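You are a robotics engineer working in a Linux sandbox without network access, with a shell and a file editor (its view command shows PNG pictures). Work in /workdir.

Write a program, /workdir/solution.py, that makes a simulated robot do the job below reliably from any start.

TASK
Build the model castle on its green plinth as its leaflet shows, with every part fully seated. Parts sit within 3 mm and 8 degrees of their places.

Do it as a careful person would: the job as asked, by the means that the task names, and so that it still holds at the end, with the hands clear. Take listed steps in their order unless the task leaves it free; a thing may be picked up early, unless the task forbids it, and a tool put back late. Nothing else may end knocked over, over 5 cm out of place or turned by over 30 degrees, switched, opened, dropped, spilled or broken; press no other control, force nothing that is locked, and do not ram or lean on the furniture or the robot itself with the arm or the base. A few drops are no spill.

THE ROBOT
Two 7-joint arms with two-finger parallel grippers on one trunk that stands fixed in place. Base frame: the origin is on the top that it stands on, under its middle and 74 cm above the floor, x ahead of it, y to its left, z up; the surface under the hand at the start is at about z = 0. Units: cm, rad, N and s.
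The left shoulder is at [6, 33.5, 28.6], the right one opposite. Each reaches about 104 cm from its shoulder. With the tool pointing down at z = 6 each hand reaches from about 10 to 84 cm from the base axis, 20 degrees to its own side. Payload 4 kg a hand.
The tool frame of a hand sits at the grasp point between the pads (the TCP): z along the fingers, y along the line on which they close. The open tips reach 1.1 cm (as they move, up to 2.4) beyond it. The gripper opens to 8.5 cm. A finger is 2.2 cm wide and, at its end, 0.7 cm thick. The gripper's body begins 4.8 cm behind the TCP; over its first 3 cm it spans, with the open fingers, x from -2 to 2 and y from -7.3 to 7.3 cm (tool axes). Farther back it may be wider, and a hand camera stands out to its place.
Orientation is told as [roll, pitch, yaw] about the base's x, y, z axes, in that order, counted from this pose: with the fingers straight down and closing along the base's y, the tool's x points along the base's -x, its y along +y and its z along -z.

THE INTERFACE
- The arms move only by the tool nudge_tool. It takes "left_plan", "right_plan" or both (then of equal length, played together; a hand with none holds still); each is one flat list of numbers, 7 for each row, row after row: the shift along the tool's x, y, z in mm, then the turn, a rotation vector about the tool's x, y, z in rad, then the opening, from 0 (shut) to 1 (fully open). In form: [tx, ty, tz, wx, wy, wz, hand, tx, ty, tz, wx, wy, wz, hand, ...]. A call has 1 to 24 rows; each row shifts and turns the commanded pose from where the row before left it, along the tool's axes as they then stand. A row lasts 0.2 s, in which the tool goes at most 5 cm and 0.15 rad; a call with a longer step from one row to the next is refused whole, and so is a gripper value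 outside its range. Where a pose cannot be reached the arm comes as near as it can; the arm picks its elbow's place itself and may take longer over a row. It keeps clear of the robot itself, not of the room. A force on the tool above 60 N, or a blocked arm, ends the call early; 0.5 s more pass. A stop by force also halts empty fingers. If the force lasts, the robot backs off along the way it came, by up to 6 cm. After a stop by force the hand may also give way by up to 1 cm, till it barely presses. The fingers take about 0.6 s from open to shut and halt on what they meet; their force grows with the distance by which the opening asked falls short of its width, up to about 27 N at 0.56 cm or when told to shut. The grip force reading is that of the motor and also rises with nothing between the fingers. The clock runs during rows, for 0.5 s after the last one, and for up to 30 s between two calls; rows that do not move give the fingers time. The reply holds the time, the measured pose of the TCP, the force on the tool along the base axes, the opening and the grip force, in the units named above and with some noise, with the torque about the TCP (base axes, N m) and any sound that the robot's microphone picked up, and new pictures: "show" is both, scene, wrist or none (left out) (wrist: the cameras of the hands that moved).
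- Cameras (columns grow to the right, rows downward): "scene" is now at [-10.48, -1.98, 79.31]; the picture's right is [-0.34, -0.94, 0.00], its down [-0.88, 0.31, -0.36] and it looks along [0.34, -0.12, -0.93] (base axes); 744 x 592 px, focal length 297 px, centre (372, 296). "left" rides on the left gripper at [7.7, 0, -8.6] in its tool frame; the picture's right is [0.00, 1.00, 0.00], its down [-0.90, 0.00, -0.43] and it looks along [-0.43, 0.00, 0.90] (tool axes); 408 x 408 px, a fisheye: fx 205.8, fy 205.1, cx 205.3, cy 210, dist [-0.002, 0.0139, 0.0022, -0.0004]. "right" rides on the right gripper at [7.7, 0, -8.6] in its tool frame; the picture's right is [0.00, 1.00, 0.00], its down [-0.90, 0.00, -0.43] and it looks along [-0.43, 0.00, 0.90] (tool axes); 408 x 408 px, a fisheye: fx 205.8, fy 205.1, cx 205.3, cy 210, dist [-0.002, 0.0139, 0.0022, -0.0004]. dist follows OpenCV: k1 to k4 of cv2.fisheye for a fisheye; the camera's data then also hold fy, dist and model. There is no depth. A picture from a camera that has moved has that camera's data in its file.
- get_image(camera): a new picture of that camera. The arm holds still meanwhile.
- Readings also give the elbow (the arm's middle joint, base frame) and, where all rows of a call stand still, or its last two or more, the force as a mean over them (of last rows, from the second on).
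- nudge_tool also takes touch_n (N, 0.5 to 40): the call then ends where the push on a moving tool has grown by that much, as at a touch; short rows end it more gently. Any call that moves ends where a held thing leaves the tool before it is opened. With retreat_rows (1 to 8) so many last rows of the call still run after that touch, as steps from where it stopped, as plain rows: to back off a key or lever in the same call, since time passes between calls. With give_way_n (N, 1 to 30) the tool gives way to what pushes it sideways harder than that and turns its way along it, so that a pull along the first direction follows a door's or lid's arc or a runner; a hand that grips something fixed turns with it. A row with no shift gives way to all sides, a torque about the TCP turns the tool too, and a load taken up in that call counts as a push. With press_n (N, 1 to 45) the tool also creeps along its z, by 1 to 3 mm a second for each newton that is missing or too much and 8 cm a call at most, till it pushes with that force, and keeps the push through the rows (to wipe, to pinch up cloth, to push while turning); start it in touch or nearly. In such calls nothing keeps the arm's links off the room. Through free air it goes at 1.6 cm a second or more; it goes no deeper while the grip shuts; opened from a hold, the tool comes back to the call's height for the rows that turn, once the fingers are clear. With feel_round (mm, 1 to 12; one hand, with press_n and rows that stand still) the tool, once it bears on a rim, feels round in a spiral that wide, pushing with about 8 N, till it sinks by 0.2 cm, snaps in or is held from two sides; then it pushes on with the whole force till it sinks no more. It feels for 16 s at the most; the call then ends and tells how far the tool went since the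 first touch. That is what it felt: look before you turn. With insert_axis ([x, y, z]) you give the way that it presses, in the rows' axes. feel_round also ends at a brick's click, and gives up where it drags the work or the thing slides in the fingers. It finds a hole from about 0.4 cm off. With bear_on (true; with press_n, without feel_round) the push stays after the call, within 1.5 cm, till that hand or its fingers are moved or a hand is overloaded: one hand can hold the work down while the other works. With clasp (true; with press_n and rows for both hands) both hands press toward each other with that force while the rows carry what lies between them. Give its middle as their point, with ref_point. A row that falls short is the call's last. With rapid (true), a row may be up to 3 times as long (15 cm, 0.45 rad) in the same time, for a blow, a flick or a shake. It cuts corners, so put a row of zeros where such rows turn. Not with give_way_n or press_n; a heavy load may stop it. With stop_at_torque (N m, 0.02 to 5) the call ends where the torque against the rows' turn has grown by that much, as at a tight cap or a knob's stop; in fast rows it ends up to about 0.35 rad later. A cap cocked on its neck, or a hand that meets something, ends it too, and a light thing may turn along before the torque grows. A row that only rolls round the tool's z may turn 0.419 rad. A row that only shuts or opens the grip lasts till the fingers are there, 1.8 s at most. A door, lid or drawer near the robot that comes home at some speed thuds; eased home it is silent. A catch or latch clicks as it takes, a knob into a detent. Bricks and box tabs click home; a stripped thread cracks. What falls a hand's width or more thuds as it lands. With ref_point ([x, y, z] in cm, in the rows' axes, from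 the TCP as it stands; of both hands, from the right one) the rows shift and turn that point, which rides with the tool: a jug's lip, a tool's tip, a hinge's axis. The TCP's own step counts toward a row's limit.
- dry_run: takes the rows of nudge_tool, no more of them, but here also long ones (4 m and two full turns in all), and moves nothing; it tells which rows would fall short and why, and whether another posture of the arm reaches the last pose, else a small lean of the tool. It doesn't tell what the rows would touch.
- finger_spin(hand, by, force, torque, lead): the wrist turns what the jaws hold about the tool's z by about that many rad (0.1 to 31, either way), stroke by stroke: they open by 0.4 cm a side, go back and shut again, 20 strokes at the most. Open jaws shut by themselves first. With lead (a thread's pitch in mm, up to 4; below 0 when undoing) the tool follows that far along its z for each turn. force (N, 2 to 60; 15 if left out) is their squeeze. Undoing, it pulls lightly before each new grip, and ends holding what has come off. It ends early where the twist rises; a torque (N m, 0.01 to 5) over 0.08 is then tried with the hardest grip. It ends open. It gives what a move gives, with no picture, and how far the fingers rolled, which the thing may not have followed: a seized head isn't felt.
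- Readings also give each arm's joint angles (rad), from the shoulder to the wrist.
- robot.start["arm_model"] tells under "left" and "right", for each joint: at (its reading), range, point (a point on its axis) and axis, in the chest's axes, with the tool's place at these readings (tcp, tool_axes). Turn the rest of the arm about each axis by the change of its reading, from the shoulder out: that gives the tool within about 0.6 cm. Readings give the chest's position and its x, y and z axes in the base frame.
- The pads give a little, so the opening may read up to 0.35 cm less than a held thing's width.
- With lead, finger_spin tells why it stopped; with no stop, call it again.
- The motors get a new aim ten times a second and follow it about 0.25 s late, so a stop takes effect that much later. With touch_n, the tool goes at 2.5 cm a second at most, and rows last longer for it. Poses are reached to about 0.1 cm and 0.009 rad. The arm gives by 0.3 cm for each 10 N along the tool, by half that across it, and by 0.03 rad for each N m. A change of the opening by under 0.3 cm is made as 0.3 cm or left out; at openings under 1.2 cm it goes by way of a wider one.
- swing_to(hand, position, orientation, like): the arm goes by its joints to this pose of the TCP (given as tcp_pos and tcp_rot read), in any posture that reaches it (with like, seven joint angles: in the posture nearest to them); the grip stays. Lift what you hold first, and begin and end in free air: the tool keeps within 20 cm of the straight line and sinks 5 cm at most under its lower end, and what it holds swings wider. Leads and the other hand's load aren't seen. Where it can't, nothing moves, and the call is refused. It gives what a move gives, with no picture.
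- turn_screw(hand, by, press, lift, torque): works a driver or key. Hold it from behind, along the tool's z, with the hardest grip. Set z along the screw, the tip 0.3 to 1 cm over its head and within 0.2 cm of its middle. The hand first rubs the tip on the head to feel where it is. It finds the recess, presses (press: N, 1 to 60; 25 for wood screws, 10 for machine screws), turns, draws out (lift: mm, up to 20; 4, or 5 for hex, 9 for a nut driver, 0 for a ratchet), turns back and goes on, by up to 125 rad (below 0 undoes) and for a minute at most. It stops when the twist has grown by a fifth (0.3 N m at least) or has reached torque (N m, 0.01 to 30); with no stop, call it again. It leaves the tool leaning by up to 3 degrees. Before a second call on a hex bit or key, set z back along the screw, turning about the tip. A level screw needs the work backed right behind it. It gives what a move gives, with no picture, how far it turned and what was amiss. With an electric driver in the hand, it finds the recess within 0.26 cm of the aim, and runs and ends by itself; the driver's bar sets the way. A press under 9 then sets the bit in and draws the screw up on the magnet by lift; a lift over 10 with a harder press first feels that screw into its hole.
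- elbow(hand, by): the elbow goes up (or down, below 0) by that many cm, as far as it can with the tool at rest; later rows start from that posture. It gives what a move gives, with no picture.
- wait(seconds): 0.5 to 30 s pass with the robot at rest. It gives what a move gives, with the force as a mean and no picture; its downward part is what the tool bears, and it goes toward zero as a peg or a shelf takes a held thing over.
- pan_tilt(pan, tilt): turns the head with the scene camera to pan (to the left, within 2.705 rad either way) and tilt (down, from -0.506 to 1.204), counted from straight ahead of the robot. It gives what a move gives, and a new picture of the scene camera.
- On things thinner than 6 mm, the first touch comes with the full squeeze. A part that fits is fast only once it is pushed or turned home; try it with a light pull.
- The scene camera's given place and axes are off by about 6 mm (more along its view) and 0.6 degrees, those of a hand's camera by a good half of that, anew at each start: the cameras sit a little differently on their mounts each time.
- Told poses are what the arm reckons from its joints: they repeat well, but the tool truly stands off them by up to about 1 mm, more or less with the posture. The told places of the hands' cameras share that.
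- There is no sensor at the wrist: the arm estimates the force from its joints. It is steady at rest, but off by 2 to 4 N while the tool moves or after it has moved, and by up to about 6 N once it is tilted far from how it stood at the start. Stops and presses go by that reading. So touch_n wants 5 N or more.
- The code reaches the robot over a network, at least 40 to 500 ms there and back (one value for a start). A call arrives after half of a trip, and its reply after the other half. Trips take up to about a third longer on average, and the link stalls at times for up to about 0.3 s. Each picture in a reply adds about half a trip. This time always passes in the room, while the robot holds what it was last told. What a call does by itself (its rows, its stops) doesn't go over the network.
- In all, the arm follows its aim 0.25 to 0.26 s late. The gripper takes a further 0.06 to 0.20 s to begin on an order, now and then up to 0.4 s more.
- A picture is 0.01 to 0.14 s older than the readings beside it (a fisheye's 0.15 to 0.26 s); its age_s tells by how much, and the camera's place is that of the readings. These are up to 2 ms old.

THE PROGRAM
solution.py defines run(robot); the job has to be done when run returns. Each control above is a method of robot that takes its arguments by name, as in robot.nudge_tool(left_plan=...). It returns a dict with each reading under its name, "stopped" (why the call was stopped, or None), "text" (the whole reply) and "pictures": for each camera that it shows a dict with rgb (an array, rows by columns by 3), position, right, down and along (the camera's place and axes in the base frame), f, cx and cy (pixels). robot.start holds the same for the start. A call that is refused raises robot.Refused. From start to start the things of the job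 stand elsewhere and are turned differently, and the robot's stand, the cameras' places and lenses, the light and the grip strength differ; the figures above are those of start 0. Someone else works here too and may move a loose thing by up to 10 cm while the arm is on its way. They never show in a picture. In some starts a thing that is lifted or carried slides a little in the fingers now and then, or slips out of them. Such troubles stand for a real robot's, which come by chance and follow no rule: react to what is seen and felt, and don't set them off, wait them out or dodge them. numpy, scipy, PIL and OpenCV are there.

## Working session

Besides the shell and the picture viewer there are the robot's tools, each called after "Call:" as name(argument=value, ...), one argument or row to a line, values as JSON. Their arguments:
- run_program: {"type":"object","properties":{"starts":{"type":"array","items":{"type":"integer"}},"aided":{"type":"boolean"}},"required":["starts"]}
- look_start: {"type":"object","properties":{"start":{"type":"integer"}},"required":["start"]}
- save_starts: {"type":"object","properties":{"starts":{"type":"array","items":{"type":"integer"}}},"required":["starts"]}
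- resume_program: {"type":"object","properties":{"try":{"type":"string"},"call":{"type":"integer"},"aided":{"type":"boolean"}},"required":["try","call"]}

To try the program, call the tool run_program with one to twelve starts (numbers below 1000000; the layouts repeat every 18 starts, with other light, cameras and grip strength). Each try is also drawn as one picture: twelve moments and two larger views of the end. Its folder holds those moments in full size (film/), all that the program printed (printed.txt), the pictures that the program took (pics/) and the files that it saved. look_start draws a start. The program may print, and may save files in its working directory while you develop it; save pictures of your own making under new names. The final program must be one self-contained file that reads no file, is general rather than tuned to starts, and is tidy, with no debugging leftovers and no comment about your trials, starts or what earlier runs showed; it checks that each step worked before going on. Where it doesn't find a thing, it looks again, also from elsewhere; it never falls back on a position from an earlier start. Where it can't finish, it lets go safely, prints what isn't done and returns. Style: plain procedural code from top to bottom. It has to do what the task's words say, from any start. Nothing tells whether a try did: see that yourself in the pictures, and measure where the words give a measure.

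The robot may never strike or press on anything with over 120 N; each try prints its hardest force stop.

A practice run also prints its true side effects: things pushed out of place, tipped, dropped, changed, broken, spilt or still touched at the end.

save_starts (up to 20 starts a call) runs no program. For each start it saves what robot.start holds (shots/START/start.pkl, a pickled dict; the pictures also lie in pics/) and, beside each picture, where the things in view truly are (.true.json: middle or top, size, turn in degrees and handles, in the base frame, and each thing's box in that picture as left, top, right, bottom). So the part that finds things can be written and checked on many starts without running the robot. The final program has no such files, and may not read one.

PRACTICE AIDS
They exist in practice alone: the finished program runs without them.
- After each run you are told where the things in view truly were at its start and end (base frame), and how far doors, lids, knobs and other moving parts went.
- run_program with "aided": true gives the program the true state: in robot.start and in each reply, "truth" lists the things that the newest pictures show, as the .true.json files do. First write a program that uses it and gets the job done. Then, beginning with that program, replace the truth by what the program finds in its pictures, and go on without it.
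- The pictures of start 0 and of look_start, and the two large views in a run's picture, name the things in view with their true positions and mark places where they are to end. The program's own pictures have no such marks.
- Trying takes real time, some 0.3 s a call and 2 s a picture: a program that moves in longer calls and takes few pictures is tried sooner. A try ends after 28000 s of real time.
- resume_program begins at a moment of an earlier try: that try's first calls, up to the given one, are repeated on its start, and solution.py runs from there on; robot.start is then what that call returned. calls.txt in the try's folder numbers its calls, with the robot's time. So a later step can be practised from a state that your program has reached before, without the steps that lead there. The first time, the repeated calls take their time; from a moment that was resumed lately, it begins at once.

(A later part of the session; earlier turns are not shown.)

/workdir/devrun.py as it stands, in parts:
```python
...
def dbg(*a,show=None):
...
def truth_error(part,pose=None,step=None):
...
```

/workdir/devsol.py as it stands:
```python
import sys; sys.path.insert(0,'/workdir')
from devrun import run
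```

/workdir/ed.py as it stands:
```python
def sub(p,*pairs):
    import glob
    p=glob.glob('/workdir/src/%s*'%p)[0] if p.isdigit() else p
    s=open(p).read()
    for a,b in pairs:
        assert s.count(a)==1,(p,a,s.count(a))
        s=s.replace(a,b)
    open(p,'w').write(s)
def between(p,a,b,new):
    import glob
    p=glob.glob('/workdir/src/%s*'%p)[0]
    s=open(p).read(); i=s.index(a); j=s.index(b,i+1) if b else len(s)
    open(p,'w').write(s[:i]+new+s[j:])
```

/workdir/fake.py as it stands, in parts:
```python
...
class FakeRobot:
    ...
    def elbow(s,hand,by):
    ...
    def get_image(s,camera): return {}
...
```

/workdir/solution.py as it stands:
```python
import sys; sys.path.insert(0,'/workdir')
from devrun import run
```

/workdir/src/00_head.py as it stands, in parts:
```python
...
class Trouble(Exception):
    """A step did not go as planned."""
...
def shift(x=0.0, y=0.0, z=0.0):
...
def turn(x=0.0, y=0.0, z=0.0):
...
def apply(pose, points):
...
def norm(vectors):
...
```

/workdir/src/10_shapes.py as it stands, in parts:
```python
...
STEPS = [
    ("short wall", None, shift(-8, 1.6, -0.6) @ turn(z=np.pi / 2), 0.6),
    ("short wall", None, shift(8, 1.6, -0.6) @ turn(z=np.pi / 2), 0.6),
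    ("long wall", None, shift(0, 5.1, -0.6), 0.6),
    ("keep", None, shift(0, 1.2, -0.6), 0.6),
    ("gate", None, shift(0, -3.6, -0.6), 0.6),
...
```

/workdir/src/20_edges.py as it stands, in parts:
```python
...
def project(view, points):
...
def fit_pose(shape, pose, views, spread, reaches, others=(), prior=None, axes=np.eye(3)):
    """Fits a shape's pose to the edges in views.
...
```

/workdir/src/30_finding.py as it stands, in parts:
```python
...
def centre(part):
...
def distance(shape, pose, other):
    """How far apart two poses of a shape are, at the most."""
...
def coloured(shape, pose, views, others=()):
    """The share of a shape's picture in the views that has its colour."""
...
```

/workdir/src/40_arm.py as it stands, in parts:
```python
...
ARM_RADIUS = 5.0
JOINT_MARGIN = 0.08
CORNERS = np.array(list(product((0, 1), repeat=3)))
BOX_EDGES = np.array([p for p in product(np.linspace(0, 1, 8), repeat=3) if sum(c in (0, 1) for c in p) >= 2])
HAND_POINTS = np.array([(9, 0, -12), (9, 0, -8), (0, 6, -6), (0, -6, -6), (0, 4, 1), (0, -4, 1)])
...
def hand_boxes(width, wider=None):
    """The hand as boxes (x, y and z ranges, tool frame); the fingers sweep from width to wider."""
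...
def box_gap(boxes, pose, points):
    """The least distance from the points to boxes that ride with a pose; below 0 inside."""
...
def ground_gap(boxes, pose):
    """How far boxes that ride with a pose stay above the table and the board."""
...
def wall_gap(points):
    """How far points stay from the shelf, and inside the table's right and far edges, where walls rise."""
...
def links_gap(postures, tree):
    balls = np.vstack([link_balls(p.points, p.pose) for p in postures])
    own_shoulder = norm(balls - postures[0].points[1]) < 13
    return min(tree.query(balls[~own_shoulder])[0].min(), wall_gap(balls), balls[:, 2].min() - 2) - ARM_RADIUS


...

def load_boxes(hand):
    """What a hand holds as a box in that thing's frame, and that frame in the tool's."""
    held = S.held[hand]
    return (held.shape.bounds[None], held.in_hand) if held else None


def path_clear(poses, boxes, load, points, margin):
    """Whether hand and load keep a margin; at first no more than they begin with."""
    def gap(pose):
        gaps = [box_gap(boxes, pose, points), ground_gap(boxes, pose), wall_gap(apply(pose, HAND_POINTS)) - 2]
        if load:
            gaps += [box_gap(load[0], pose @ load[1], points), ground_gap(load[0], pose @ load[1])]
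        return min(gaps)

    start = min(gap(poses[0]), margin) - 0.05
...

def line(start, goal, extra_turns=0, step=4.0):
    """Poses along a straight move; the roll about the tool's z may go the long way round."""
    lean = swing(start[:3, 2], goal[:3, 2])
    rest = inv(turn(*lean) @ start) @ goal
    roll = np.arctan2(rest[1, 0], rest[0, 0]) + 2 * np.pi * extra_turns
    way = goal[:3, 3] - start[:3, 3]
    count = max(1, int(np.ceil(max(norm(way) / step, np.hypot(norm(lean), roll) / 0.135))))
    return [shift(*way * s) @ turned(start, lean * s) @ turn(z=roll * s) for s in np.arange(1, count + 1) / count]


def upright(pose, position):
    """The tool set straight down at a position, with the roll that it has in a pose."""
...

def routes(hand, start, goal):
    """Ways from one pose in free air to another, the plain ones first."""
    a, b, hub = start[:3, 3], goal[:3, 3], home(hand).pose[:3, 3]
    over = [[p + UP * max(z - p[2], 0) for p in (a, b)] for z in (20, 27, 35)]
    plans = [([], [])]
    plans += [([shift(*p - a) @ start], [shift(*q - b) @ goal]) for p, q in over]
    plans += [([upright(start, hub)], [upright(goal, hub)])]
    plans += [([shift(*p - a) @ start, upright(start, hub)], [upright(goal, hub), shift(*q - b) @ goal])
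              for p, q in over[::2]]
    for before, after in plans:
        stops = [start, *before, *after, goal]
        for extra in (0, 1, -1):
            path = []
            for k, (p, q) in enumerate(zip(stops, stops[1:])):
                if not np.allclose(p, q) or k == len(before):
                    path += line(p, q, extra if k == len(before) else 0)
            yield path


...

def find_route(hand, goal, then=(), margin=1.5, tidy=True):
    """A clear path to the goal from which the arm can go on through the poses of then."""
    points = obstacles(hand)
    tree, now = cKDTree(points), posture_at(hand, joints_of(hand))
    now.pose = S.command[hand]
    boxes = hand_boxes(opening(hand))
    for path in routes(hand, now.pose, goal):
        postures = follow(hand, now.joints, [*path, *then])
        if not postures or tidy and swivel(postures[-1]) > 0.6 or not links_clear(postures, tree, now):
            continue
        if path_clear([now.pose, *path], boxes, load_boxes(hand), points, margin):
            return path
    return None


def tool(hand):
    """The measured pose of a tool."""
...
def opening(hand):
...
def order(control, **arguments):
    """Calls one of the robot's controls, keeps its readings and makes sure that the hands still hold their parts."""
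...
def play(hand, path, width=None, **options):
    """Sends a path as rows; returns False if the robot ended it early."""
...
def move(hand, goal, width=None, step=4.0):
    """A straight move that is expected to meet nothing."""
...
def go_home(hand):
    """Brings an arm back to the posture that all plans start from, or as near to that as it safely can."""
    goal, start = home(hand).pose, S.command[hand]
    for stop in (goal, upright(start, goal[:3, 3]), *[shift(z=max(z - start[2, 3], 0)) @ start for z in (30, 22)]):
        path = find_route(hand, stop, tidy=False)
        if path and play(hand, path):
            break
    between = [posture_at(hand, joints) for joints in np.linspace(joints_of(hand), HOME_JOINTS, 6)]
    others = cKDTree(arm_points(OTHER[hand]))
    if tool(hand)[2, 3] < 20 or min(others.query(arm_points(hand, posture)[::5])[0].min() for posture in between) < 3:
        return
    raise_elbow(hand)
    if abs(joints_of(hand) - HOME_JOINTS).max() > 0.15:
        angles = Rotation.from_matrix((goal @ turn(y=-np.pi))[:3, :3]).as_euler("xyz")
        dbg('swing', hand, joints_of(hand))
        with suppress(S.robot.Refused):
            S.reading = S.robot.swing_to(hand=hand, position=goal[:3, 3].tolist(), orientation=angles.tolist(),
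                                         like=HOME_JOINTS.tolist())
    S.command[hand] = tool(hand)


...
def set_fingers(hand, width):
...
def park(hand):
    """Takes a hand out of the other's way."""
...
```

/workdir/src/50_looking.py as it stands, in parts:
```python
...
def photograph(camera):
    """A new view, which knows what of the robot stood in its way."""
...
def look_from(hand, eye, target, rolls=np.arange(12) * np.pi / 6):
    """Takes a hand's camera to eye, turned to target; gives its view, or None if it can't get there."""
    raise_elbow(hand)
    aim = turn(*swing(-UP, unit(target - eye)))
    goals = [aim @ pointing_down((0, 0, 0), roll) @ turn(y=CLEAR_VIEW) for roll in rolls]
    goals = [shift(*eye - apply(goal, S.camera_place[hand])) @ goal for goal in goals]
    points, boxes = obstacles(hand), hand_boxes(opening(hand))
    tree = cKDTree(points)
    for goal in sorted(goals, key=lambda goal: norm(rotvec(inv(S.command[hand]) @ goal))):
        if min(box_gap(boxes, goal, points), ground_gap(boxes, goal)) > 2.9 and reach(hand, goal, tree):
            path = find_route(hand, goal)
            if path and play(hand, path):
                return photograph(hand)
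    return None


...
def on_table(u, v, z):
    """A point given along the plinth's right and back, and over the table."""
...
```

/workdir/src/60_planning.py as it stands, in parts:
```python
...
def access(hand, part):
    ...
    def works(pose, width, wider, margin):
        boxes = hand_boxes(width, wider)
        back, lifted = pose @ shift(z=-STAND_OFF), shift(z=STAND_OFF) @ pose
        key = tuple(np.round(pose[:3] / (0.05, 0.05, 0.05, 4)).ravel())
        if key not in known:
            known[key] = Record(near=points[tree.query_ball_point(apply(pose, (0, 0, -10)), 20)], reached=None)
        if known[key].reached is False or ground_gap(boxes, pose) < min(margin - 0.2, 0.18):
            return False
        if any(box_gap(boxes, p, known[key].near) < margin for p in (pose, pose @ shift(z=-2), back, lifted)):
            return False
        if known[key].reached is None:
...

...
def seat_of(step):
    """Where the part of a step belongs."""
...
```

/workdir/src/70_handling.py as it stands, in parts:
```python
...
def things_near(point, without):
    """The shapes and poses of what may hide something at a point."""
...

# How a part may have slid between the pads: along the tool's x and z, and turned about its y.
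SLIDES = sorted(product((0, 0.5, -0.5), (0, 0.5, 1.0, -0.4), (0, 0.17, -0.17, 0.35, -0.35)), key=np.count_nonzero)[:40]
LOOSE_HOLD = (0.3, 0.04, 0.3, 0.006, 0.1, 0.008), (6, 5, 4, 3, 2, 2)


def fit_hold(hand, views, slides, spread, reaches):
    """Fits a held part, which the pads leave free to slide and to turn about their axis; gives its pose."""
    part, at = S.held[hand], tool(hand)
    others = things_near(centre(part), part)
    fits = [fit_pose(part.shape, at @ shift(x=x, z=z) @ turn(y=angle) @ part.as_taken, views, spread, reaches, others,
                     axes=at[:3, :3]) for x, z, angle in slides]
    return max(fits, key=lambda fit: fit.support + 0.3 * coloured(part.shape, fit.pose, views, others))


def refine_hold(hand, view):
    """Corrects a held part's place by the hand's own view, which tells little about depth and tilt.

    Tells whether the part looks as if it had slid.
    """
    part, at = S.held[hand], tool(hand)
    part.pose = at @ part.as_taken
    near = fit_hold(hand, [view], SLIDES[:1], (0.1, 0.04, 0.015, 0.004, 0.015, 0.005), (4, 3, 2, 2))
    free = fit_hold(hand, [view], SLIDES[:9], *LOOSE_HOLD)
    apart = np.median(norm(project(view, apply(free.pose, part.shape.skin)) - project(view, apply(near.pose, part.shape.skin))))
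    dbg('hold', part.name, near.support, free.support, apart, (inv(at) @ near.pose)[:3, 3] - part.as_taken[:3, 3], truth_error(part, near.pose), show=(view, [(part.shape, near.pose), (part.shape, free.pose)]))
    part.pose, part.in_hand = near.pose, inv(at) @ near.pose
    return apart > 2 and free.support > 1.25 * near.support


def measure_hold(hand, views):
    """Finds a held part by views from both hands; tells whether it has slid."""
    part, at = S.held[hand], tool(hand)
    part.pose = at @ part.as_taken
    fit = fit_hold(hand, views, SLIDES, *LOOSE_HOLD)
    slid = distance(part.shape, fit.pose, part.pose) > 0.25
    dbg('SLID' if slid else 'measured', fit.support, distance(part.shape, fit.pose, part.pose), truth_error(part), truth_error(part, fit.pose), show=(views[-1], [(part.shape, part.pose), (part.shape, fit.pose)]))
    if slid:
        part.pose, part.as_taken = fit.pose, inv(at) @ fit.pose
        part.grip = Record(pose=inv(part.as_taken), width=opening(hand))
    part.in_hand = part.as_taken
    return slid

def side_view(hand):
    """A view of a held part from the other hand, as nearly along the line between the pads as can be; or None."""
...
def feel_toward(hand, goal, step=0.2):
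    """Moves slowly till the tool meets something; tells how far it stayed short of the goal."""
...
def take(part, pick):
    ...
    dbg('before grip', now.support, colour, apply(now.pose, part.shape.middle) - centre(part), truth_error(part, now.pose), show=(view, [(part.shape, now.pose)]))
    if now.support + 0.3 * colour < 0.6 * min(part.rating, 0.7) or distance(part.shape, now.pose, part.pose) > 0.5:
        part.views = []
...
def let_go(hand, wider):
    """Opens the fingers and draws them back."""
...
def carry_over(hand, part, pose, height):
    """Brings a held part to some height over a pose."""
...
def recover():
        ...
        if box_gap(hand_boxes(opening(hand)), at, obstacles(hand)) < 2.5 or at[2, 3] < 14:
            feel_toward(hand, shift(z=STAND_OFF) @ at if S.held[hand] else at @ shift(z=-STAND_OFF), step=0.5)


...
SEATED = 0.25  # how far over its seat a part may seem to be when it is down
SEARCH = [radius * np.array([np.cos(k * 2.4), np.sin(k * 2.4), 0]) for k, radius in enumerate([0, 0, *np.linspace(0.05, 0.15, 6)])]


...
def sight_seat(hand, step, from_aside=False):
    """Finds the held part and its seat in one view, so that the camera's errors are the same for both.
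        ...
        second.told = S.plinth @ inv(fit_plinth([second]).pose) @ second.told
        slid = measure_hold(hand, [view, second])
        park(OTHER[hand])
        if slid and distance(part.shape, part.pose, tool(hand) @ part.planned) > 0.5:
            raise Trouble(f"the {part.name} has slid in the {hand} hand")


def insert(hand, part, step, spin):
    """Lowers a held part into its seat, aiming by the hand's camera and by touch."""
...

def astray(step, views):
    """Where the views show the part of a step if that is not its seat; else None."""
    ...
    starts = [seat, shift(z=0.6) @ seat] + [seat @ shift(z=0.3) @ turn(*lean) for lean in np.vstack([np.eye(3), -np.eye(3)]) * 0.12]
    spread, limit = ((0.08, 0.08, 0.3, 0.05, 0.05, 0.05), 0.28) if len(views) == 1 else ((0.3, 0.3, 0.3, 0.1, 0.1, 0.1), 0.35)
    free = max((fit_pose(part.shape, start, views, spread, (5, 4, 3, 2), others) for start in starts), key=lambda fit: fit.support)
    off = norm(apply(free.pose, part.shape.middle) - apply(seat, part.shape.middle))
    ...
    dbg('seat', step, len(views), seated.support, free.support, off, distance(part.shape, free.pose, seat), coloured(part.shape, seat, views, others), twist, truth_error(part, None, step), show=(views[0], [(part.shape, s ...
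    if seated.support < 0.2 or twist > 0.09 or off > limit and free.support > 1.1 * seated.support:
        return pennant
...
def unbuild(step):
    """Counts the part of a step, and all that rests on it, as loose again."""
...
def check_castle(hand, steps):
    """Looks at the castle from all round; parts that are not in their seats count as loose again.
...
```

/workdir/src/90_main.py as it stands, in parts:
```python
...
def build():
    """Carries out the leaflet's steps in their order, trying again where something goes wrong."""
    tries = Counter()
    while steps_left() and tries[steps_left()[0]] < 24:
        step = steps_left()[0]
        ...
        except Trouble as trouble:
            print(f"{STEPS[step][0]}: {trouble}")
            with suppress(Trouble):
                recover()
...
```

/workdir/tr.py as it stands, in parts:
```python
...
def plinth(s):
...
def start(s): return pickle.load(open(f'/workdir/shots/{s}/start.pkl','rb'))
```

```bash
cd /workdir; cp -r src src_bak6; cat > e1.py <<'EOF'
from ed import *
sub('40',
("""def line(start, goal, extra_turns=0, step=4.0):""","""def line(start, goal, extra_turns=0, step=4.0, least=1):"""),
("""count = max(1, int(np.ceil""","""count = max(least, int(np.ceil"""),
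("""wall_gap(balls), balls[:, 2].min() - 2)""","""wall_gap(balls) - 1, balls[:, 2].min() - 2)"""),
("""def load_boxes(hand):
    \"\"\"What a hand holds as a box in that thing's frame, and that frame in the tool's.\"\"\"
    held = S.held[hand]
    return (held.shape.bounds[None], held.in_hand) if held else None


def path_clear(poses, boxes, load, points, margin):
    \"\"\"Whether hand and load keep a margin; at first no more than they begin with.\"\"\"
    def gap(pose):
        gaps = [box_gap(boxes, pose, points), ground_gap(boxes, pose), wall_gap(apply(pose, HAND_POINTS)) - 2]
        if load:
            gaps += [box_gap(load[0], pose @ load[1], points), ground_gap(load[0], pose @ load[1])]
        return min(gaps)
""","""def path_clear(hand, poses, points, margin, sag):
    \"\"\"Whether a hand and its load, even if that sags, keep a margin; at first no more than they begin with.\"\"\"
    boxes, load = hand_boxes(opening(hand)), S.held[hand]

    def gap(pose):
        bodies = [(boxes, pose)]
        if load:
            bodies += [(load.shape.bounds[None], shift(z=-drop) @ pose @ load.in_hand) for drop in {0, sag}]
        return min(wall_gap(apply(pose, HAND_POINTS)) - 2, *[min(box_gap(*body, points), ground_gap(*body)) for body in bodies])
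"""),
("""def routes(hand, start, goal):""","""def retreats(hand, start):
    \"\"\"Poses to which a hand can back out of a tight spot.\"\"\"
    return [start @ shift(z=-9), shift(y=SIDE[hand] * 12) @ start]


def routes(hand, start, goal):"""),
("""              for p, q in over[::2]]
""","""              for p, q in over[::2]]
    plans += [([back], []) for back in retreats(hand, start)]
"""),
("""    boxes = hand_boxes(opening(hand))
    for path in routes(hand, now.pose, goal):""","""    for path in routes(hand, now.pose, goal):"""),
("""        if path_clear([now.pose, *path], boxes, load_boxes(hand), points, margin):
            return path
    return None
""","""        if path_clear(hand, [now.pose, *path], points, margin, SAG if tidy else 0):
            return paced([now, *postures[:len(path)]])
    return None
"""),
("""def find_route(""","""def paced(postures):
    \"\"\"A path through postures in rows so short that the arm has no cause to pick another place for its elbow.\"\"\"
    return [pose for a, b in zip(postures, postures[1:])
            for pose in line(a.pose, b.pose, least=int(abs(b.joints - a.joints).max() / 0.18) + 1)]


def find_route("""),
("""JOINT_MARGIN = 0.08
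""","""JOINT_MARGIN = 0.08
SAG = 2.5  # how far a carried part may slide down in the fingers
"""),
("""    for stop in (goal, upright(start, goal[:3, 3]), *[shift(z=max(z - start[2, 3], 0)) @ start for z in (30, 22)]):
""","""    higher = [shift(z=z - start[2, 3]) @ start for z in (30, 22) if z > start[2, 3] + 1]
    for stop in (goal, upright(start, goal[:3, 3]), *higher, *retreats(hand, start)):
"""),
)
sub('50',
("""            path = find_route(hand, goal)
            if path and play(hand, path):
                return photograph(hand)
""","""            start, path = S.command[hand], find_route(hand, goal)
            if path and play(hand, path):
                view = photograph(hand)
                view.way_back = [start, *path][-2::-1]
                return view
"""))
sub('60',
("""ground_gap(boxes, pose) < min(margin - 0.2, 0.18):""","""ground_gap(boxes, pose) < np.interp(margin, (0.15, 0.35), (-0.15, 0.15)):"""))
between('70','# How a part may have slid','def side_view','''# How a part may have slid between the pads: along the tool's x and z, and turned about its y.
SMALL_SLIDES = [(0, 0, 0), (0.5, 0, 0), (-0.5, 0, 0), (0, 0.5, 0), (0, 1.0, 0), (0, -0.4, 0), (0, 0, 0.17), (0, 0, -0.17)]
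LONG_SLIDES = list(product([0], np.arange(0, 3.1, 0.6), (0, 0.2, -0.2)))
LOOSE_HOLD = (0.3, 0.04, 0.3, 0.006, 0.1, 0.008), (6, 5, 4, 3, 2, 2)


def fit_hold(hand, views, start, slides, spread, reaches):
    """Fits a held part, which the pads leave free to slide and to turn about their axis, from poses near start."""
    part, at = S.held[hand], tool(hand)
    others = things_near(centre(part), part)
    fits = [fit_pose(part.shape, at @ shift(x=x, z=z) @ turn(y=angle) @ inv(at) @ start, views, spread, reaches, others,
                     axes=at[:3, :3]) for x, z, angle in slides]
    return max(fits, key=lambda fit: fit.support + 0.3 * coloured(part.shape, fit.pose, views, others))


def refine_hold(hand, view):
    """Corrects a held part's place by the hand's own view, which tells little about depth and tilt.

    Tells whether the part looks as if it had slid.
    """
    part, at = S.held[hand], tool(hand)
    part.pose = at @ part.as_taken
    near = fit_hold(hand, [view], part.pose, [(0, 0, 0)], (0.1, 0.04, 0.015, 0.004, 0.015, 0.005), (4, 3, 2, 2))
    free = fit_hold(hand, [view], part.pose, SMALL_SLIDES + LONG_SLIDES[9::3], *LOOSE_HOLD)
    apart = np.median(norm(project(view, apply(free.pose, part.shape.skin)) - project(view, apply(near.pose, part.shape.skin))))
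    dbg('hold', part.name, near.support, free.support, apart, (inv(at) @ near.pose)[:3, 3] - part.as_taken[:3, 3], truth_error(part, near.pose), show=(view, [(part.shape, near.pose), (part.shape, free.pose)]))
    part.pose, part.in_hand = near.pose, inv(at) @ near.pose
    return apart > 2 and free.support > 1.25 * near.support


def agreement(part, pose, views):
    """How well the views confirm a part's pose, each with the small error that its camera may have."""
    others = things_near(centre(part), part)
    fits = [fit_pose(part.shape, pose, [view], [0.1] * 3 + [0.006] * 3, (4, 3, 2), others) for view in views]
    return np.mean([fit.support for fit in fits])


def measure_hold(hand, views):
    """Finds a held part by views from both hands; tells how far it has slid."""
    part, at = S.held[hand], tool(hand)
    part.pose = at @ part.as_taken
    fit = fit_hold(hand, views, part.pose, SMALL_SLIDES + LONG_SLIDES[3:], *LOOSE_HOLD)
    for _ in range(2):
        fit = fit_hold(hand, views, fit.pose, SMALL_SLIDES, *LOOSE_HOLD)
    slid = distance(part.shape, fit.pose, part.pose)
    dbg('measured', fit.support, slid, agreement(part, fit.pose, views), agreement(part, part.pose, views), truth_error(part), truth_error(part, fit.pose), show=(views[-1], [(part.shape, part.pose), (part.shape, fit.pose)]))
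    if slid < (0.2 if part.failures else 0.45) or agreement(part, fit.pose, views) < 1.1 * agreement(part, part.pose, views):
        slid = 0
    else:
        dbg('SLID', slid)
        part.pose, part.as_taken = fit.pose, inv(at) @ fit.pose
        part.grip = Record(pose=inv(part.as_taken), width=opening(hand))
    part.in_hand = part.as_taken
    return slid


''')
sub('70',
("< 0.6 * min(part.rating, 0.7) or distance","< 0.75 * min(part.rating, 0.7) or distance"),
("""            feel_toward(hand, shift(z=STAND_OFF) @ at if S.held[hand] else at @ shift(z=-STAND_OFF), step=0.5)
""","""            back = shift(z=STAND_OFF) @ at if S.held[hand] else at @ shift(z=-STAND_OFF)
            if feel_toward(hand, back, step=0.5) > 3:  # a push that eases is felt as a touch, too
                feel_toward(hand, back, step=0.5)
"""),
("""SEARCH = [radius * np.array([np.cos(k * 2.4), np.sin(k * 2.4), 0]) for k, radius in enumerate([0, 0, *np.linspace(0.05, 0.15, 6)])]
""","""DROPS_IN = {"portcullis": 2.0, "flag": 0.6}  # heights from which deep seats take their parts for sure
FIRST_SEARCH = (0, 0, 0.12, -0.12)  # along the tool's x, where the pads leave a part free
WIDER_SEARCH = (0, 0.09, -0.09, 0.18, -0.18, 0.27, -0.27, 0.36, -0.36)
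"""),
("""        slid = measure_hold(hand, [view, second])
        park(OTHER[hand])
        if slid and distance(part.shape, part.pose, tool(hand) @ part.planned) > 0.5:
            raise Trouble(f"the {part.name} has slid in the {hand} hand")
""","""        play(OTHER[hand], second.way_back)
        slid = measure_hold(hand, [view, second])
        part.failures += 2 * (slid > 0.8)
        if slid > 0.5:
            raise Trouble(f"the {part.name} has slid in the {hand} hand")
"""))
between('70','def insert(','def astray','''def feel_in(hand, part, step, spin):
    """Feels for the seat with a held part that hangs over it; tells at what height it is in, or None."""
    _, below, _, depth = STEPS[step]

    def aim(height, aside=(0, 0)):
        return shift(*tool(hand)[:2, :2] @ aside, height) @ seat_of(step) @ spin @ inv(part.in_hand)

    def press(**options):
        play(hand, [S.command[hand]] * 3, press_n=12, insert_axis=(-tool(hand)[2, :3]).tolist(), **options)

    def over_seat():
        return apply(inv(seat_of(step)), (tool(hand) @ part.in_hand)[:3, 3])[2]

    move(hand, aim(over_seat()))
    if feel_toward(hand, aim(depth + 0.7), step=0.5) > 0.4:
        return None
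    for attempt, along in enumerate(WIDER_SEARCH if part.failures else FIRST_SEARCH):
        aside = along, 0.05 * np.sin(2.4 * (attempt + part.failures)) * bool(along)
        sight_seat(hand, step)
        move(hand, aim(over_seat() - 0.35, aside))
        feel_toward(hand, aim(-0.3, aside), step=0.15)
        dbg('touch', attempt, apply(inv(seat_of(step)), (tool(hand) @ part.in_hand)[:3, 3]), S.reading[hand + '_force'], bool(S.reading['stopped']), truth_error(part, None, step))
        if over_seat() > depth + 0.35:
            return None
        if over_seat() > SEATED - 0.1:
            press()
            dbg('pressed', over_seat(), S.reading[hand + '_force'], truth_error(part, None, step))
        if over_seat() > depth - 0.15 and below is None and attempt % 3 == 2:
            press(feel_round=2)
            dbg('felt', over_seat(), bool(S.reading['stopped']), truth_error(part, None, step))
        height = over_seat()
        if height < DROPS_IN.get(part.name, min(0.43 * depth, 0.4)):
            return height
        if height > depth - 0.15:  # it stands on the rim, which tells how far it sticks out of the fingers
            part.in_hand = part.as_taken = inv(tool(hand)) @ shift(z=depth - height) @ tool(hand) @ part.as_taken
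        move(hand, shift(z=depth + 0.7 - over_seat()) @ S.command[hand], step=0.5)
    return None


def insert(hand, part, step, spin):
    """Lowers a held part into its seat, aiming by the hand's camera and by touch."""
    skyline = max([PLINTH_TOP + 1] + [apply(p.pose, p.shape.skin)[:, 2].max() for p in S.built.values()])
    carry_over(hand, part, seat_of(step) @ spin, skyline + SAG + 1.5 - seat_of(step)[2, 3])
    hover = S.command[hand][2, 3]
    sight_seat(hand, step, from_aside=True)
    height = feel_in(hand, part, step, spin)
    if height is None:
        part.failures += 1
        move(hand, shift(z=hover - S.command[hand][2, 3]) @ S.command[hand], step=1.0)
        raise Trouble(f"the {part.name} does not go in")
    part.pose, S.built[step] = seat_of(step), part
    let_go(hand, LET_GO)
    if height > SEATED or astray(step, [photograph(hand)]) is not None:
        check_castle(hand, [step])


''')
sub('70',
("""    spread, limit = ((0.08, 0.08, 0.3, 0.05, 0.05, 0.05), 0.28) if len(views) == 1 else ((0.3, 0.3, 0.3, 0.1, 0.1, 0.1), 0.35)
""","""    spread, limit, least = (0.08, 0.08, 0.3, 0.05, 0.05, 0.05), 0.28, 0.2
    if len(views) > 2:
        spread, limit, least = (0.3, 0.3, 0.3, 0.1, 0.1, 0.1), 0.35, 0.3
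        starts += [seat @ shift(*aside, 0.5) for aside in ((0.8, 0), (-0.8, 0), (0, 0.8), (0, -0.8))]
"""),
("if seated.support < 0.2 or twist","if seated.support < least or twist"))
sub('90',
("""    tries = Counter()
""","""    tries, told = Counter(), set()
"""),
("""            print(f"{STEPS[step][0]}: {trouble}")
""","""            if (step, str(trouble)) not in told:
                told.add((step, str(trouble)))
                print(f"{STEPS[step][0]}: {trouble}")
"""))
EOF
python3 e1.py; grep -n "planned\|load_boxes\|path_clear" src/*.py; grep -h "seat " runs/02[01]_*/dbg.txt runs/019_*/dbg.txt | awk '$6>=3{print $5,$7,$8,$9}' | sort -k2 -n | head -14
```

```text
src/00_head.py:27:    """A step did not go as planned."""
src/40_arm.py:160:def path_clear(hand, poses, points, margin, sag):
src/40_arm.py:266:        if path_clear(hand, [now.pose, *path], points, margin, SAG if tidy else 0):
6 0.23 0.26 0.32
4 0.38 0.45 0.14
0 0.41 0.43 0.14
1 0.41 0.42 0.12
0 0.42 0.44 0.05
1 0.42 0.42 0.04
1 0.42 0.43 0.10
1 0.43 0.43 0.07
0 0.44 0.45 0.02
10 0.44 0.45 0.12
3 0.44 0.44 0.03
9 0.44 0.46 0.05
0 0.45 0.46 0.10
0 0.45 0.50 0.19grep: runs/019_*/dbg.txt: No such file or directory
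```

```bash
cd /workdir; cat >> devrun.py <<'EOF'
# ---- scenarios (scen.json): a subset of steps, then trials with an injected slide or drop
import json
PEND=[None]
_build_all,_steps_left,_close_on,_travel=build,steps_left,close_on,travel
SUBSET=[None]
def steps_left(): return [s for s in _steps_left() if SUBSET[0] is None or s in SUBSET[0]]
def close_on(hand,part,grip):
    t=PEND[0]
    if not(t and 'slide' in t and STEPS[t['step']][0]==part.name): return _close_on(hand,part,grip)
    PEND[0]=None; x,z,a=t['slide']; sl=shift(x=x,z=z)@turn(y=a)
    _close_on(hand,part,Record(**{**vars(grip),'pose':grip.pose@inv(sl)}))
    part.in_hand=part.as_taken=inv(sl)@part.as_taken; part.grip=grip; dbg('INJECT slide',x,z,a)
def travel(hand,goal,then=(),margin=1.5):
    t=PEND[0]; part=S.held[hand]
    if not(t and 'drop' in t and part and STEPS[t['step']][0]==part.name): return _travel(hand,goal,then,margin)
    PEND[0]=None
    if 'via' in t: _travel(hand,shift(*on_table(*t['via'],0)[:2]-S.command[hand][:2,3],max(0,goal[2,3]-S.command[hand][2,3]))@S.command[hand])
    path=find_route(hand,goal,then,margin,tidy=False); k=max(1,int(len(path)*t['drop']))
    if k>1: play(hand,path[:k-1])
    dbg('INJECT drop',tool(hand)[:3,3]-S.plinth[:3,3])
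    w=opening(hand); S.held[hand]=None; play(hand,path[k-1:k+1],w+.6); S.held[hand]=part
    set_fingers(hand,0); order('wait',seconds=1)
def verdict(step):
    if step not in S.built: return 'NOT BUILT'
    S.robot.get_image(camera='scene'); return truth_error(S.built[step],None,step)
def build():
    sc=json.load(open('/workdir/scen.json')).get(str(START)) if os.path.exists('/workdir/scen.json') else None
    if not sc: return _build_all()
    SUBSET[0]=sc.get('steps')
    for t in sc['trials']:
        if t['step'] in S.built: unbuild(t['step'])
        SUBSET[0]=[s for s in sc['steps'] if s<=t['step']]; n=S.robot.n; PEND[0]=t
        _build_all(); dbg('TRIAL',t,S.robot.n-n,verdict(t['step']))
        if t['step'] not in S.built: break
EOF
cat > scen.json <<'EOF'
{"36":{"steps":[3,13,14],"trials":[{"step":14,"slide":[0,0.3,0.05]},{"step":14,"slide":[0,0.7,-0.12]},{"step":14,"slide":[0.1,1.0,0.2]},{"step":14,"slide":[0,0.4,0.1]},{"step":14,"slide":[0,0.2,-0.04]}]},
"40":{"steps":[3,13,14],"trials":[{"step":14,"drop":0.2},{"step":14,"drop":0.3,"via":[-20,-5]},{"step":14,"drop":0.9,"via":[-20,-5]},{"step":14,"drop":0.3,"via":[10,-20]}]},
"47":{"steps":[4,5],"trials":[{"step":5,"slide":[0,0.3,0.05]},{"step":5,"slide":[0,0.6,-0.1]},{"step":5,"slide":[0.1,0.5,0.15]},{"step":5,"slide":[0,0.2,-0.03]}]},
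"48":{"steps":[4,5],"trials":[{"step":5,"drop":0.2},{"step":5,"drop":0.3,"via":[-20,-5]},{"step":5,"drop":0.9,"via":[-20,-5]}]}}
EOF
python3 t7.py 2>&1 | tail -8; timeout 500 python3 plantest.py 7 8 3
```

```text
1166 6.5503158452884236e-15
c0.98 sl0.09 gg-0.10 [ 0.   -2.24  1.95] [False, True] [[False, True], [False, True]]
c0.98 sl0.09 gg-0.10 [ 0.   -2.24  1.95] [False, True] [[False, True], [False, True]]
c1.01 sl0.09 gg-0.10 [ 0.   -2.24  1.15] [False, True] [[True, True], [True, True]]
c1.01 sl0.09 gg-0.10 [ 0.   -2.24  1.15] [False, True] [[True, True], [True, True]]
[(np.float64(0.23), np.float64(2.2), np.float64(0.0)), (np.float64(0.23), np.float64(2.2), np.float64(0.0)), (np.float64(0.28), np.float64(3.0), np.float64(0.0)), (np.float64(0.28), np.float64(3.0), np.float64(0.0)), (np.float64(0.37), np.float64(2.2), np.float64(-0.7)), (np.float64(0.37), np.float64(2.2), np.float64(-0.7)), (np.float64(0.37), np.float64(2.2), np.float64(0.7)), (np.float64(0.37), np.float64(2.2), np.float64(0.7)), (np.float64(0.38), np.float64(3.6), np.float64(0.0)), (np.float64(0.38), np.float64(3.6), np.float64(0.0)), (np.float64(0.42), np.float64(3.0), np.float64(-0.7)), (np.float64(0.42), np.float64(3.0), np.float64(-0.7)), (np.float64(0.42), np.float64(3.0), np.float64(0.7)), (np.float64(0.42), np.float64(3.0), np.float64(0.7))]
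7 short wall l hand over w5.1 sl0.0/1.6 c0.5 m0.60 1s; keep r hand over w4.0 sl0.3/1.3 c0.2 m0.60 1s; turret r hand over w4.4 sl0.8/2.4 c0.4 m0.60 2s
8 turret l hand over w4.4 sl1.0/2.1 c0.4 m0.60 2s
3 short wall r hand over w5.1 sl0.3/1.3 c0.5 m0.60 1s; long wall r hand over w4.6 sl0.0/1.6 c1.2 m0.15 1s; keep r hand over w4.0 sl0.3/1.3 c0.2 m0.60 1s; gatehouse top l hand over w6.2 sl0.3/1.3 c0.3 m0.60 1s
```

```bash
cd /workdir; sed -i 's/"slide":\[0.1,1.0,0.2\]/"slide":[0.1,1.8,0.2]/' scen.json; cp devsol.py solution.py
```

```text
(no output)
```

Call:
run_program(
  starts=[36,40,47,48],
  aided=true,
)

```text
start 36: the program ran to its end; ended at 1687 s after 705 calls; force stops 0; side effects: none; picture: runs/022_start36/film.png
truly, at the start (base frame, cm): long castle wall middle [41.5, -30.0, 3.2], turned -90.0 degrees; short castle wall middle [20.4, -21.3, 3.2], turned 90.0 degrees; short castle wall middle [25.7, -27.8, 3.2], turned -34.0 degrees; castle gate middle [41.0, 13.0, 4.2], turned -90.0 degrees; portcullis middle [32.5, -28.5, 4.6], turned -90.0 degrees; gatehouse top middle [47.5, 31.3, 1.3], turned 172.0 degrees; grey tower foot middle [17.1, 30.2, 2.7], turned 0.0 degrees; white turret middle [35.4, 18.0, 3.1], turned -49.0 degrees; blue turret roof middle [33.1, 28.8, 3.0], turned 164.0 degrees; grey tower foot middle [45.3, -0.2, 3.1], turned 40.0 degrees; white turret middle [47.5, 20.2, 3.1], turned -174.0 degrees; blue turret roof middle [27.0, 18.6, 3.0], turned 171.0 degrees; castle keep middle [34.2, -35.6, 5.0], turned 18.0 degrees; keep battlement middle [27.7, -47.7, 2.0], turned -159.0 degrees; red flag middle [41.5, -43.5, 3.5], turned -90.0 degrees; castle leaflet middle [62.8, -11.0, 13.3], turned -90.0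 degrees
truly, at the end (base frame, cm): long castle wall middle [41.5, -30.0, 3.2], turned -90.0 degrees; short castle wall middle [20.4, -21.3, 3.2], turned 90.0 degrees; short castle wall middle [25.7, -27.8, 3.2], turned -34.0 degrees; castle gate middle [41.0, 13.0, 4.2], turned -90.0 degrees; portcullis middle [32.5, -28.5, 4.6], turned -90.0 degrees; gatehouse top middle [47.5, 31.3, 1.3], turned 173.0 degrees; grey tower foot middle [17.1, 30.2, 2.7], turned 0.0 degrees; white turret middle [35.4, 18.0, 3.1], turned -49.0 degrees; blue turret roof middle [33.1, 28.8, 3.0], turned 164.0 degrees; grey tower foot middle [45.3, -0.2, 3.1], turned 40.0 degrees; white turret middle [47.5, 20.2, 3.1], turned -174.0 degrees; blue turret roof middle [27.0, 18.6, 3.0], turned 171.0 degrees; castle keep middle [31.8, -8.4, 5.7], turned -90.0 degrees; keep battlement middle [31.7, -8.4, 10.4], turned -90.0 degrees; red flag middle [31.7, -9.5, 12.9], turned -90.0 degrees
battlement: the battlement has slipped out of the right hand
battlement: the left hand did not get there: no way
flag: the flag has slid in the right hand
flag: no flag can be reached
Not done: flag
built 2 calls 705 real 1531

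start 40: the program ran to its end; ended at 590 s after 257 calls; force stops 0; side effects: none; picture: runs/022_start40/film.png
truly, at the start (base frame, cm): long castle wall middle [42.3, -8.3, 3.2], turned -153.0 degrees; short castle wall middle [15.9, 11.8, 2.8], turned 3.0 degrees; short castle wall middle [38.4, -18.0, 3.2], turned -149.0 degrees; castle gate middle [41.0, 33.0, 4.2], turned -90.0 degrees; portcullis middle [32.5, -8.5, 4.6], turned -90.0 degrees; gatehouse top middle [32.2, 37.0, 2.5], turned -42.0 degrees; grey tower foot middle [18.7, 27.3, 3.1], turned -51.0 degrees; white turret middle [21.3, 37.5, 3.1], turned -144.0 degrees; blue turret roof middle [24.4, 49.4, 3.0], turned 82.0 degrees; grey tower foot middle [43.2, 17.8, 3.1], turned 129.0 degrees; white turret middle [48.5, 40.7, 3.1], turned -55.0 degrees; blue turret roof middle [33.0, 49.3, 3.0], turned 67.0 degrees; castle keep middle [24.2, -25.5, 5.0], turned 165.0 degrees; keep battlement middle [47.6, -20.2, 2.3], turned -21.0 degrees; red flag middle [41.5, -23.6, 3.5], turned -90.0 degrees; castle plinth middle [30.5, 11.5, 2.0], turned -90.0 degrees
truly, at the end (base frame, cm): long castle wall middle [42.3, -8.3, 3.2], turned -153.0 degrees; short castle wall middle [15.9, 11.8, 2.8], turned 3.0 degrees; short castle wall middle [38.4, -18.0, 3.2], turned -149.0 degrees; castle gate middle [41.0, 33.0, 4.2], turned -90.0 degrees; portcullis middle [32.5, -8.5, 4.6], turned -90.0 degrees; gatehouse top middle [32.2, 37.0, 2.5], turned -42.0 degrees; grey tower foot middle [18.7, 27.3, 3.1], turned -51.0 degrees; white turret middle [21.3, 37.5, 3.1], turned -144.0 degrees; blue turret roof middle [24.4, 49.4, 3.0], turned 82.0 degrees; grey tower foot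 middle [43.2, 17.8, 3.1], turned 129.0 degrees; white turret middle [48.5, 40.7, 3.1], turned -55.0 degrees; blue turret roof middle [33.0, 49.3, 3.0], turned 67.0 degrees; castle keep middle [31.7, 11.5, 5.7], turned 0.0 degrees; keep battlement middle [31.7, 11.5, 10.4], turned -180.0 degrees; red flag middle [42.5, -19.5, 1.3], turned 11.0 degrees
flag: the flag has slipped out of the right hand
flag: no flag can be reached
Not done: flag
built 2 calls 257 real 655

start 47: the program ran to its end; ended at 1240 s after 532 calls; force stops 0; side effects: castle portcullis is still touched; picture: runs/022_start47/film.png
truly, at the start (base frame, cm): long castle wall middle [30.5, -14.0, 3.2], turned 179.0 degrees; short castle wall middle [33.6, -24.1, 3.2], turned -22.0 degrees; short castle wall middle [36.3, -38.4, 2.8], turned -67.0 degrees; castle gate middle [41.0, 23.0, 4.2], turned -90.0 degrees; portcullis middle [32.5, -18.5, 4.6], turned -90.0 degrees; gatehouse top middle [45.1, 31.2, 2.5], turned 1.0 degrees; grey tower foot middle [35.0, 26.9, 3.1], turned 11.0 degrees; white turret middle [16.6, 23.5, 2.8], turned -39.0 degrees; blue turret roof middle [16.6, 13.7, 2.7], turned -22.0 degrees; grey tower foot middle [47.0, 20.5, 3.1], turned -33.0 degrees; white turret middle [44.2, 37.7, 3.1], turned -120.0 degrees; blue turret roof middle [33.2, 38.0, 3.0], turned -77.0 degrees; castle keep middle [27.4, -36.3, 5.0], turned 114.0 degrees; keep battlement middle [18.2, -6.2, 2.3], turned -135.0 degrees; red flag middle [41.5, -33.5, 3.5], turned -90.0 degrees; castle plinth middle [30.5, 1.5, 2.0], turned -90.0 degrees
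truly, at the end (base frame, cm): long castle wall middle [30.5, -14.0, 3.2], turned 179.0 degrees; short castle wall middle [33.6, -24.1, 3.2], turned -22.0 degrees; short castle wall middle [36.3, -38.5, 2.8], turned -67.0 degrees; castle gate middle [26.8, 1.5, 4.9], turned 90.0 degrees; portcullis middle [32.1, -15.4, 22.0], turned -1.0 degrees; gatehouse top middle [45.1, 31.2, 2.5], turned 1.0 degrees; grey tower foot middle [35.0, 26.9, 3.1], turned 11.0 degrees; white turret middle [16.6, 23.5, 2.8], turned -39.0 degrees; blue turret roof middle [16.6, 13.7, 2.7], turned -22.0 degrees; grey tower foot middle [47.0, 20.5, 3.1], turned -33.0 degrees; white turret middle [44.2, 37.7, 3.1], turned -120.0 degrees; blue turret roof middle [33.2, 38.0, 3.0], turned -77.0 degrees; castle keep middle [27.4, -36.3, 5.0], turned 114.0 degrees; keep battlement middle [18.2, -6.2, 2.3], turned -135.0 degrees; red flag middle [41.5, -33.5, 3.5], turned -90.0 degrees; castle plinth middle [30.5, 1.5, 2.0], turned -90.0 degrees
portcullis: the portcullis has slid in the right hand
portcullis: the right hand did not get hold of the portcullis
portcullis: the portcullis has slid in the right hand
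portcullis: the portcullis does not go in
portcullis: the portcullis has slipped out of the right hand
portcullis: the right hand did not get there: stopped in row 1 (right hand): the held thing left the tool; the commanded pose is now the measured one
portcullis: no portcullis can be reached
portcullis: the portcullis can't be taken
portcullis: the right hand did not get hold of the portcullis
portcullis: the portcullis has slid in the left hand
portcullis: the portcullis has slipped out of the left hand
portcullis: the right hand did not get there: no way
Not done: portcullis
built 1 calls 532 real 1374

start 48: the program ran to its end; ended at 1864 s after 660 calls; force stops 0; side effects: none; picture: runs/022_start48/film.png
truly, at the start (base frame, cm): long castle wall middle [37.6, -17.8, 3.2], turned -107.0 degrees; short castle wall middle [15.3, -6.1, 3.2], turned 75.0 degrees; short castle wall middle [17.7, -24.1, 3.2], turned -10.0 degrees; castle gate middle [36.0, 18.0, 4.2], turned -90.0 degrees; portcullis middle [27.5, -23.5, 4.6], turned -90.0 degrees; gatehouse top middle [46.8, 24.4, 1.3], turned -104.0 degrees; grey tower foot middle [35.8, 31.7, 3.1], turned -64.0 degrees; white turret middle [13.8, 21.9, 3.1], turned -124.0 degrees; blue turret roof middle [11.7, 9.9, 2.7], turned 118.0 degrees; grey tower foot middle [43.1, 13.9, 3.1], turned -174.0 degrees; white turret middle [26.5, 22.5, 3.1], turned -90.0 degrees; blue turret roof middle [19.3, 35.6, 2.8], turned -80.0 degrees; castle keep middle [21.6, -31.6, 5.0], turned -99.0 degrees; keep battlement middle [30.7, -35.7, 2.3], turned -69.0 degrees; red flag middle [36.5, -38.6, 3.5], turned -90.0 degrees; castle leaflet middle [58.2, -6.1, 13.3], turned -88.0 degrees
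truly, at the end (base frame, cm): long castle wall middle [37.6, -17.8, 3.2], turned -107.0 degrees; short castle wall middle [15.3, -6.1, 3.2], turned 75.0 degrees; short castle wall middle [17.7, -24.1, 3.2], turned -10.0 degrees; castle gate middle [21.9, -3.5, 4.9], turned 90.0 degrees; portcullis middle [21.9, -3.6, 5.3], turned 91.0 degrees; gatehouse top middle [46.8, 24.4, 1.3], turned -104.0 degrees; grey tower foot middle [35.8, 31.7, 3.1], turned -64.0 degrees; white turret middle [13.8, 21.9, 3.1], turned -124.0 degrees; blue turret roof middle [11.7, 9.9, 2.7], turned 118.0 degrees; grey tower foot middle [43.1, 13.9, 3.1], turned -174.0 degrees; white turret middle [26.5, 22.5, 3.1], turned -90.0 degrees; blue turret roof middle [19.3, 35.6, 2.8], turned -80.0 degrees; castle keep middle [21.6, -31.6, 5.0], turned -99.0 degrees; keep battlement middle [30.7, -35.7, 2.3], turned -69.0 degrees
portcullis: the portcullis has slipped out of the left hand
portcullis: the portcullis has slipped out of the left hand
portcullis: no portcullis can be reached
portcullis: the left hand did not get hold of the portcullis
portcullis: the portcullis has slipped out of the right hand
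portcullis: the portcullis is not where it was seen
portcullis: the right hand did not get there: no way
portcullis: no portcullis can be reached
Not done: portcullis
built 1 calls 660 real 1920
```

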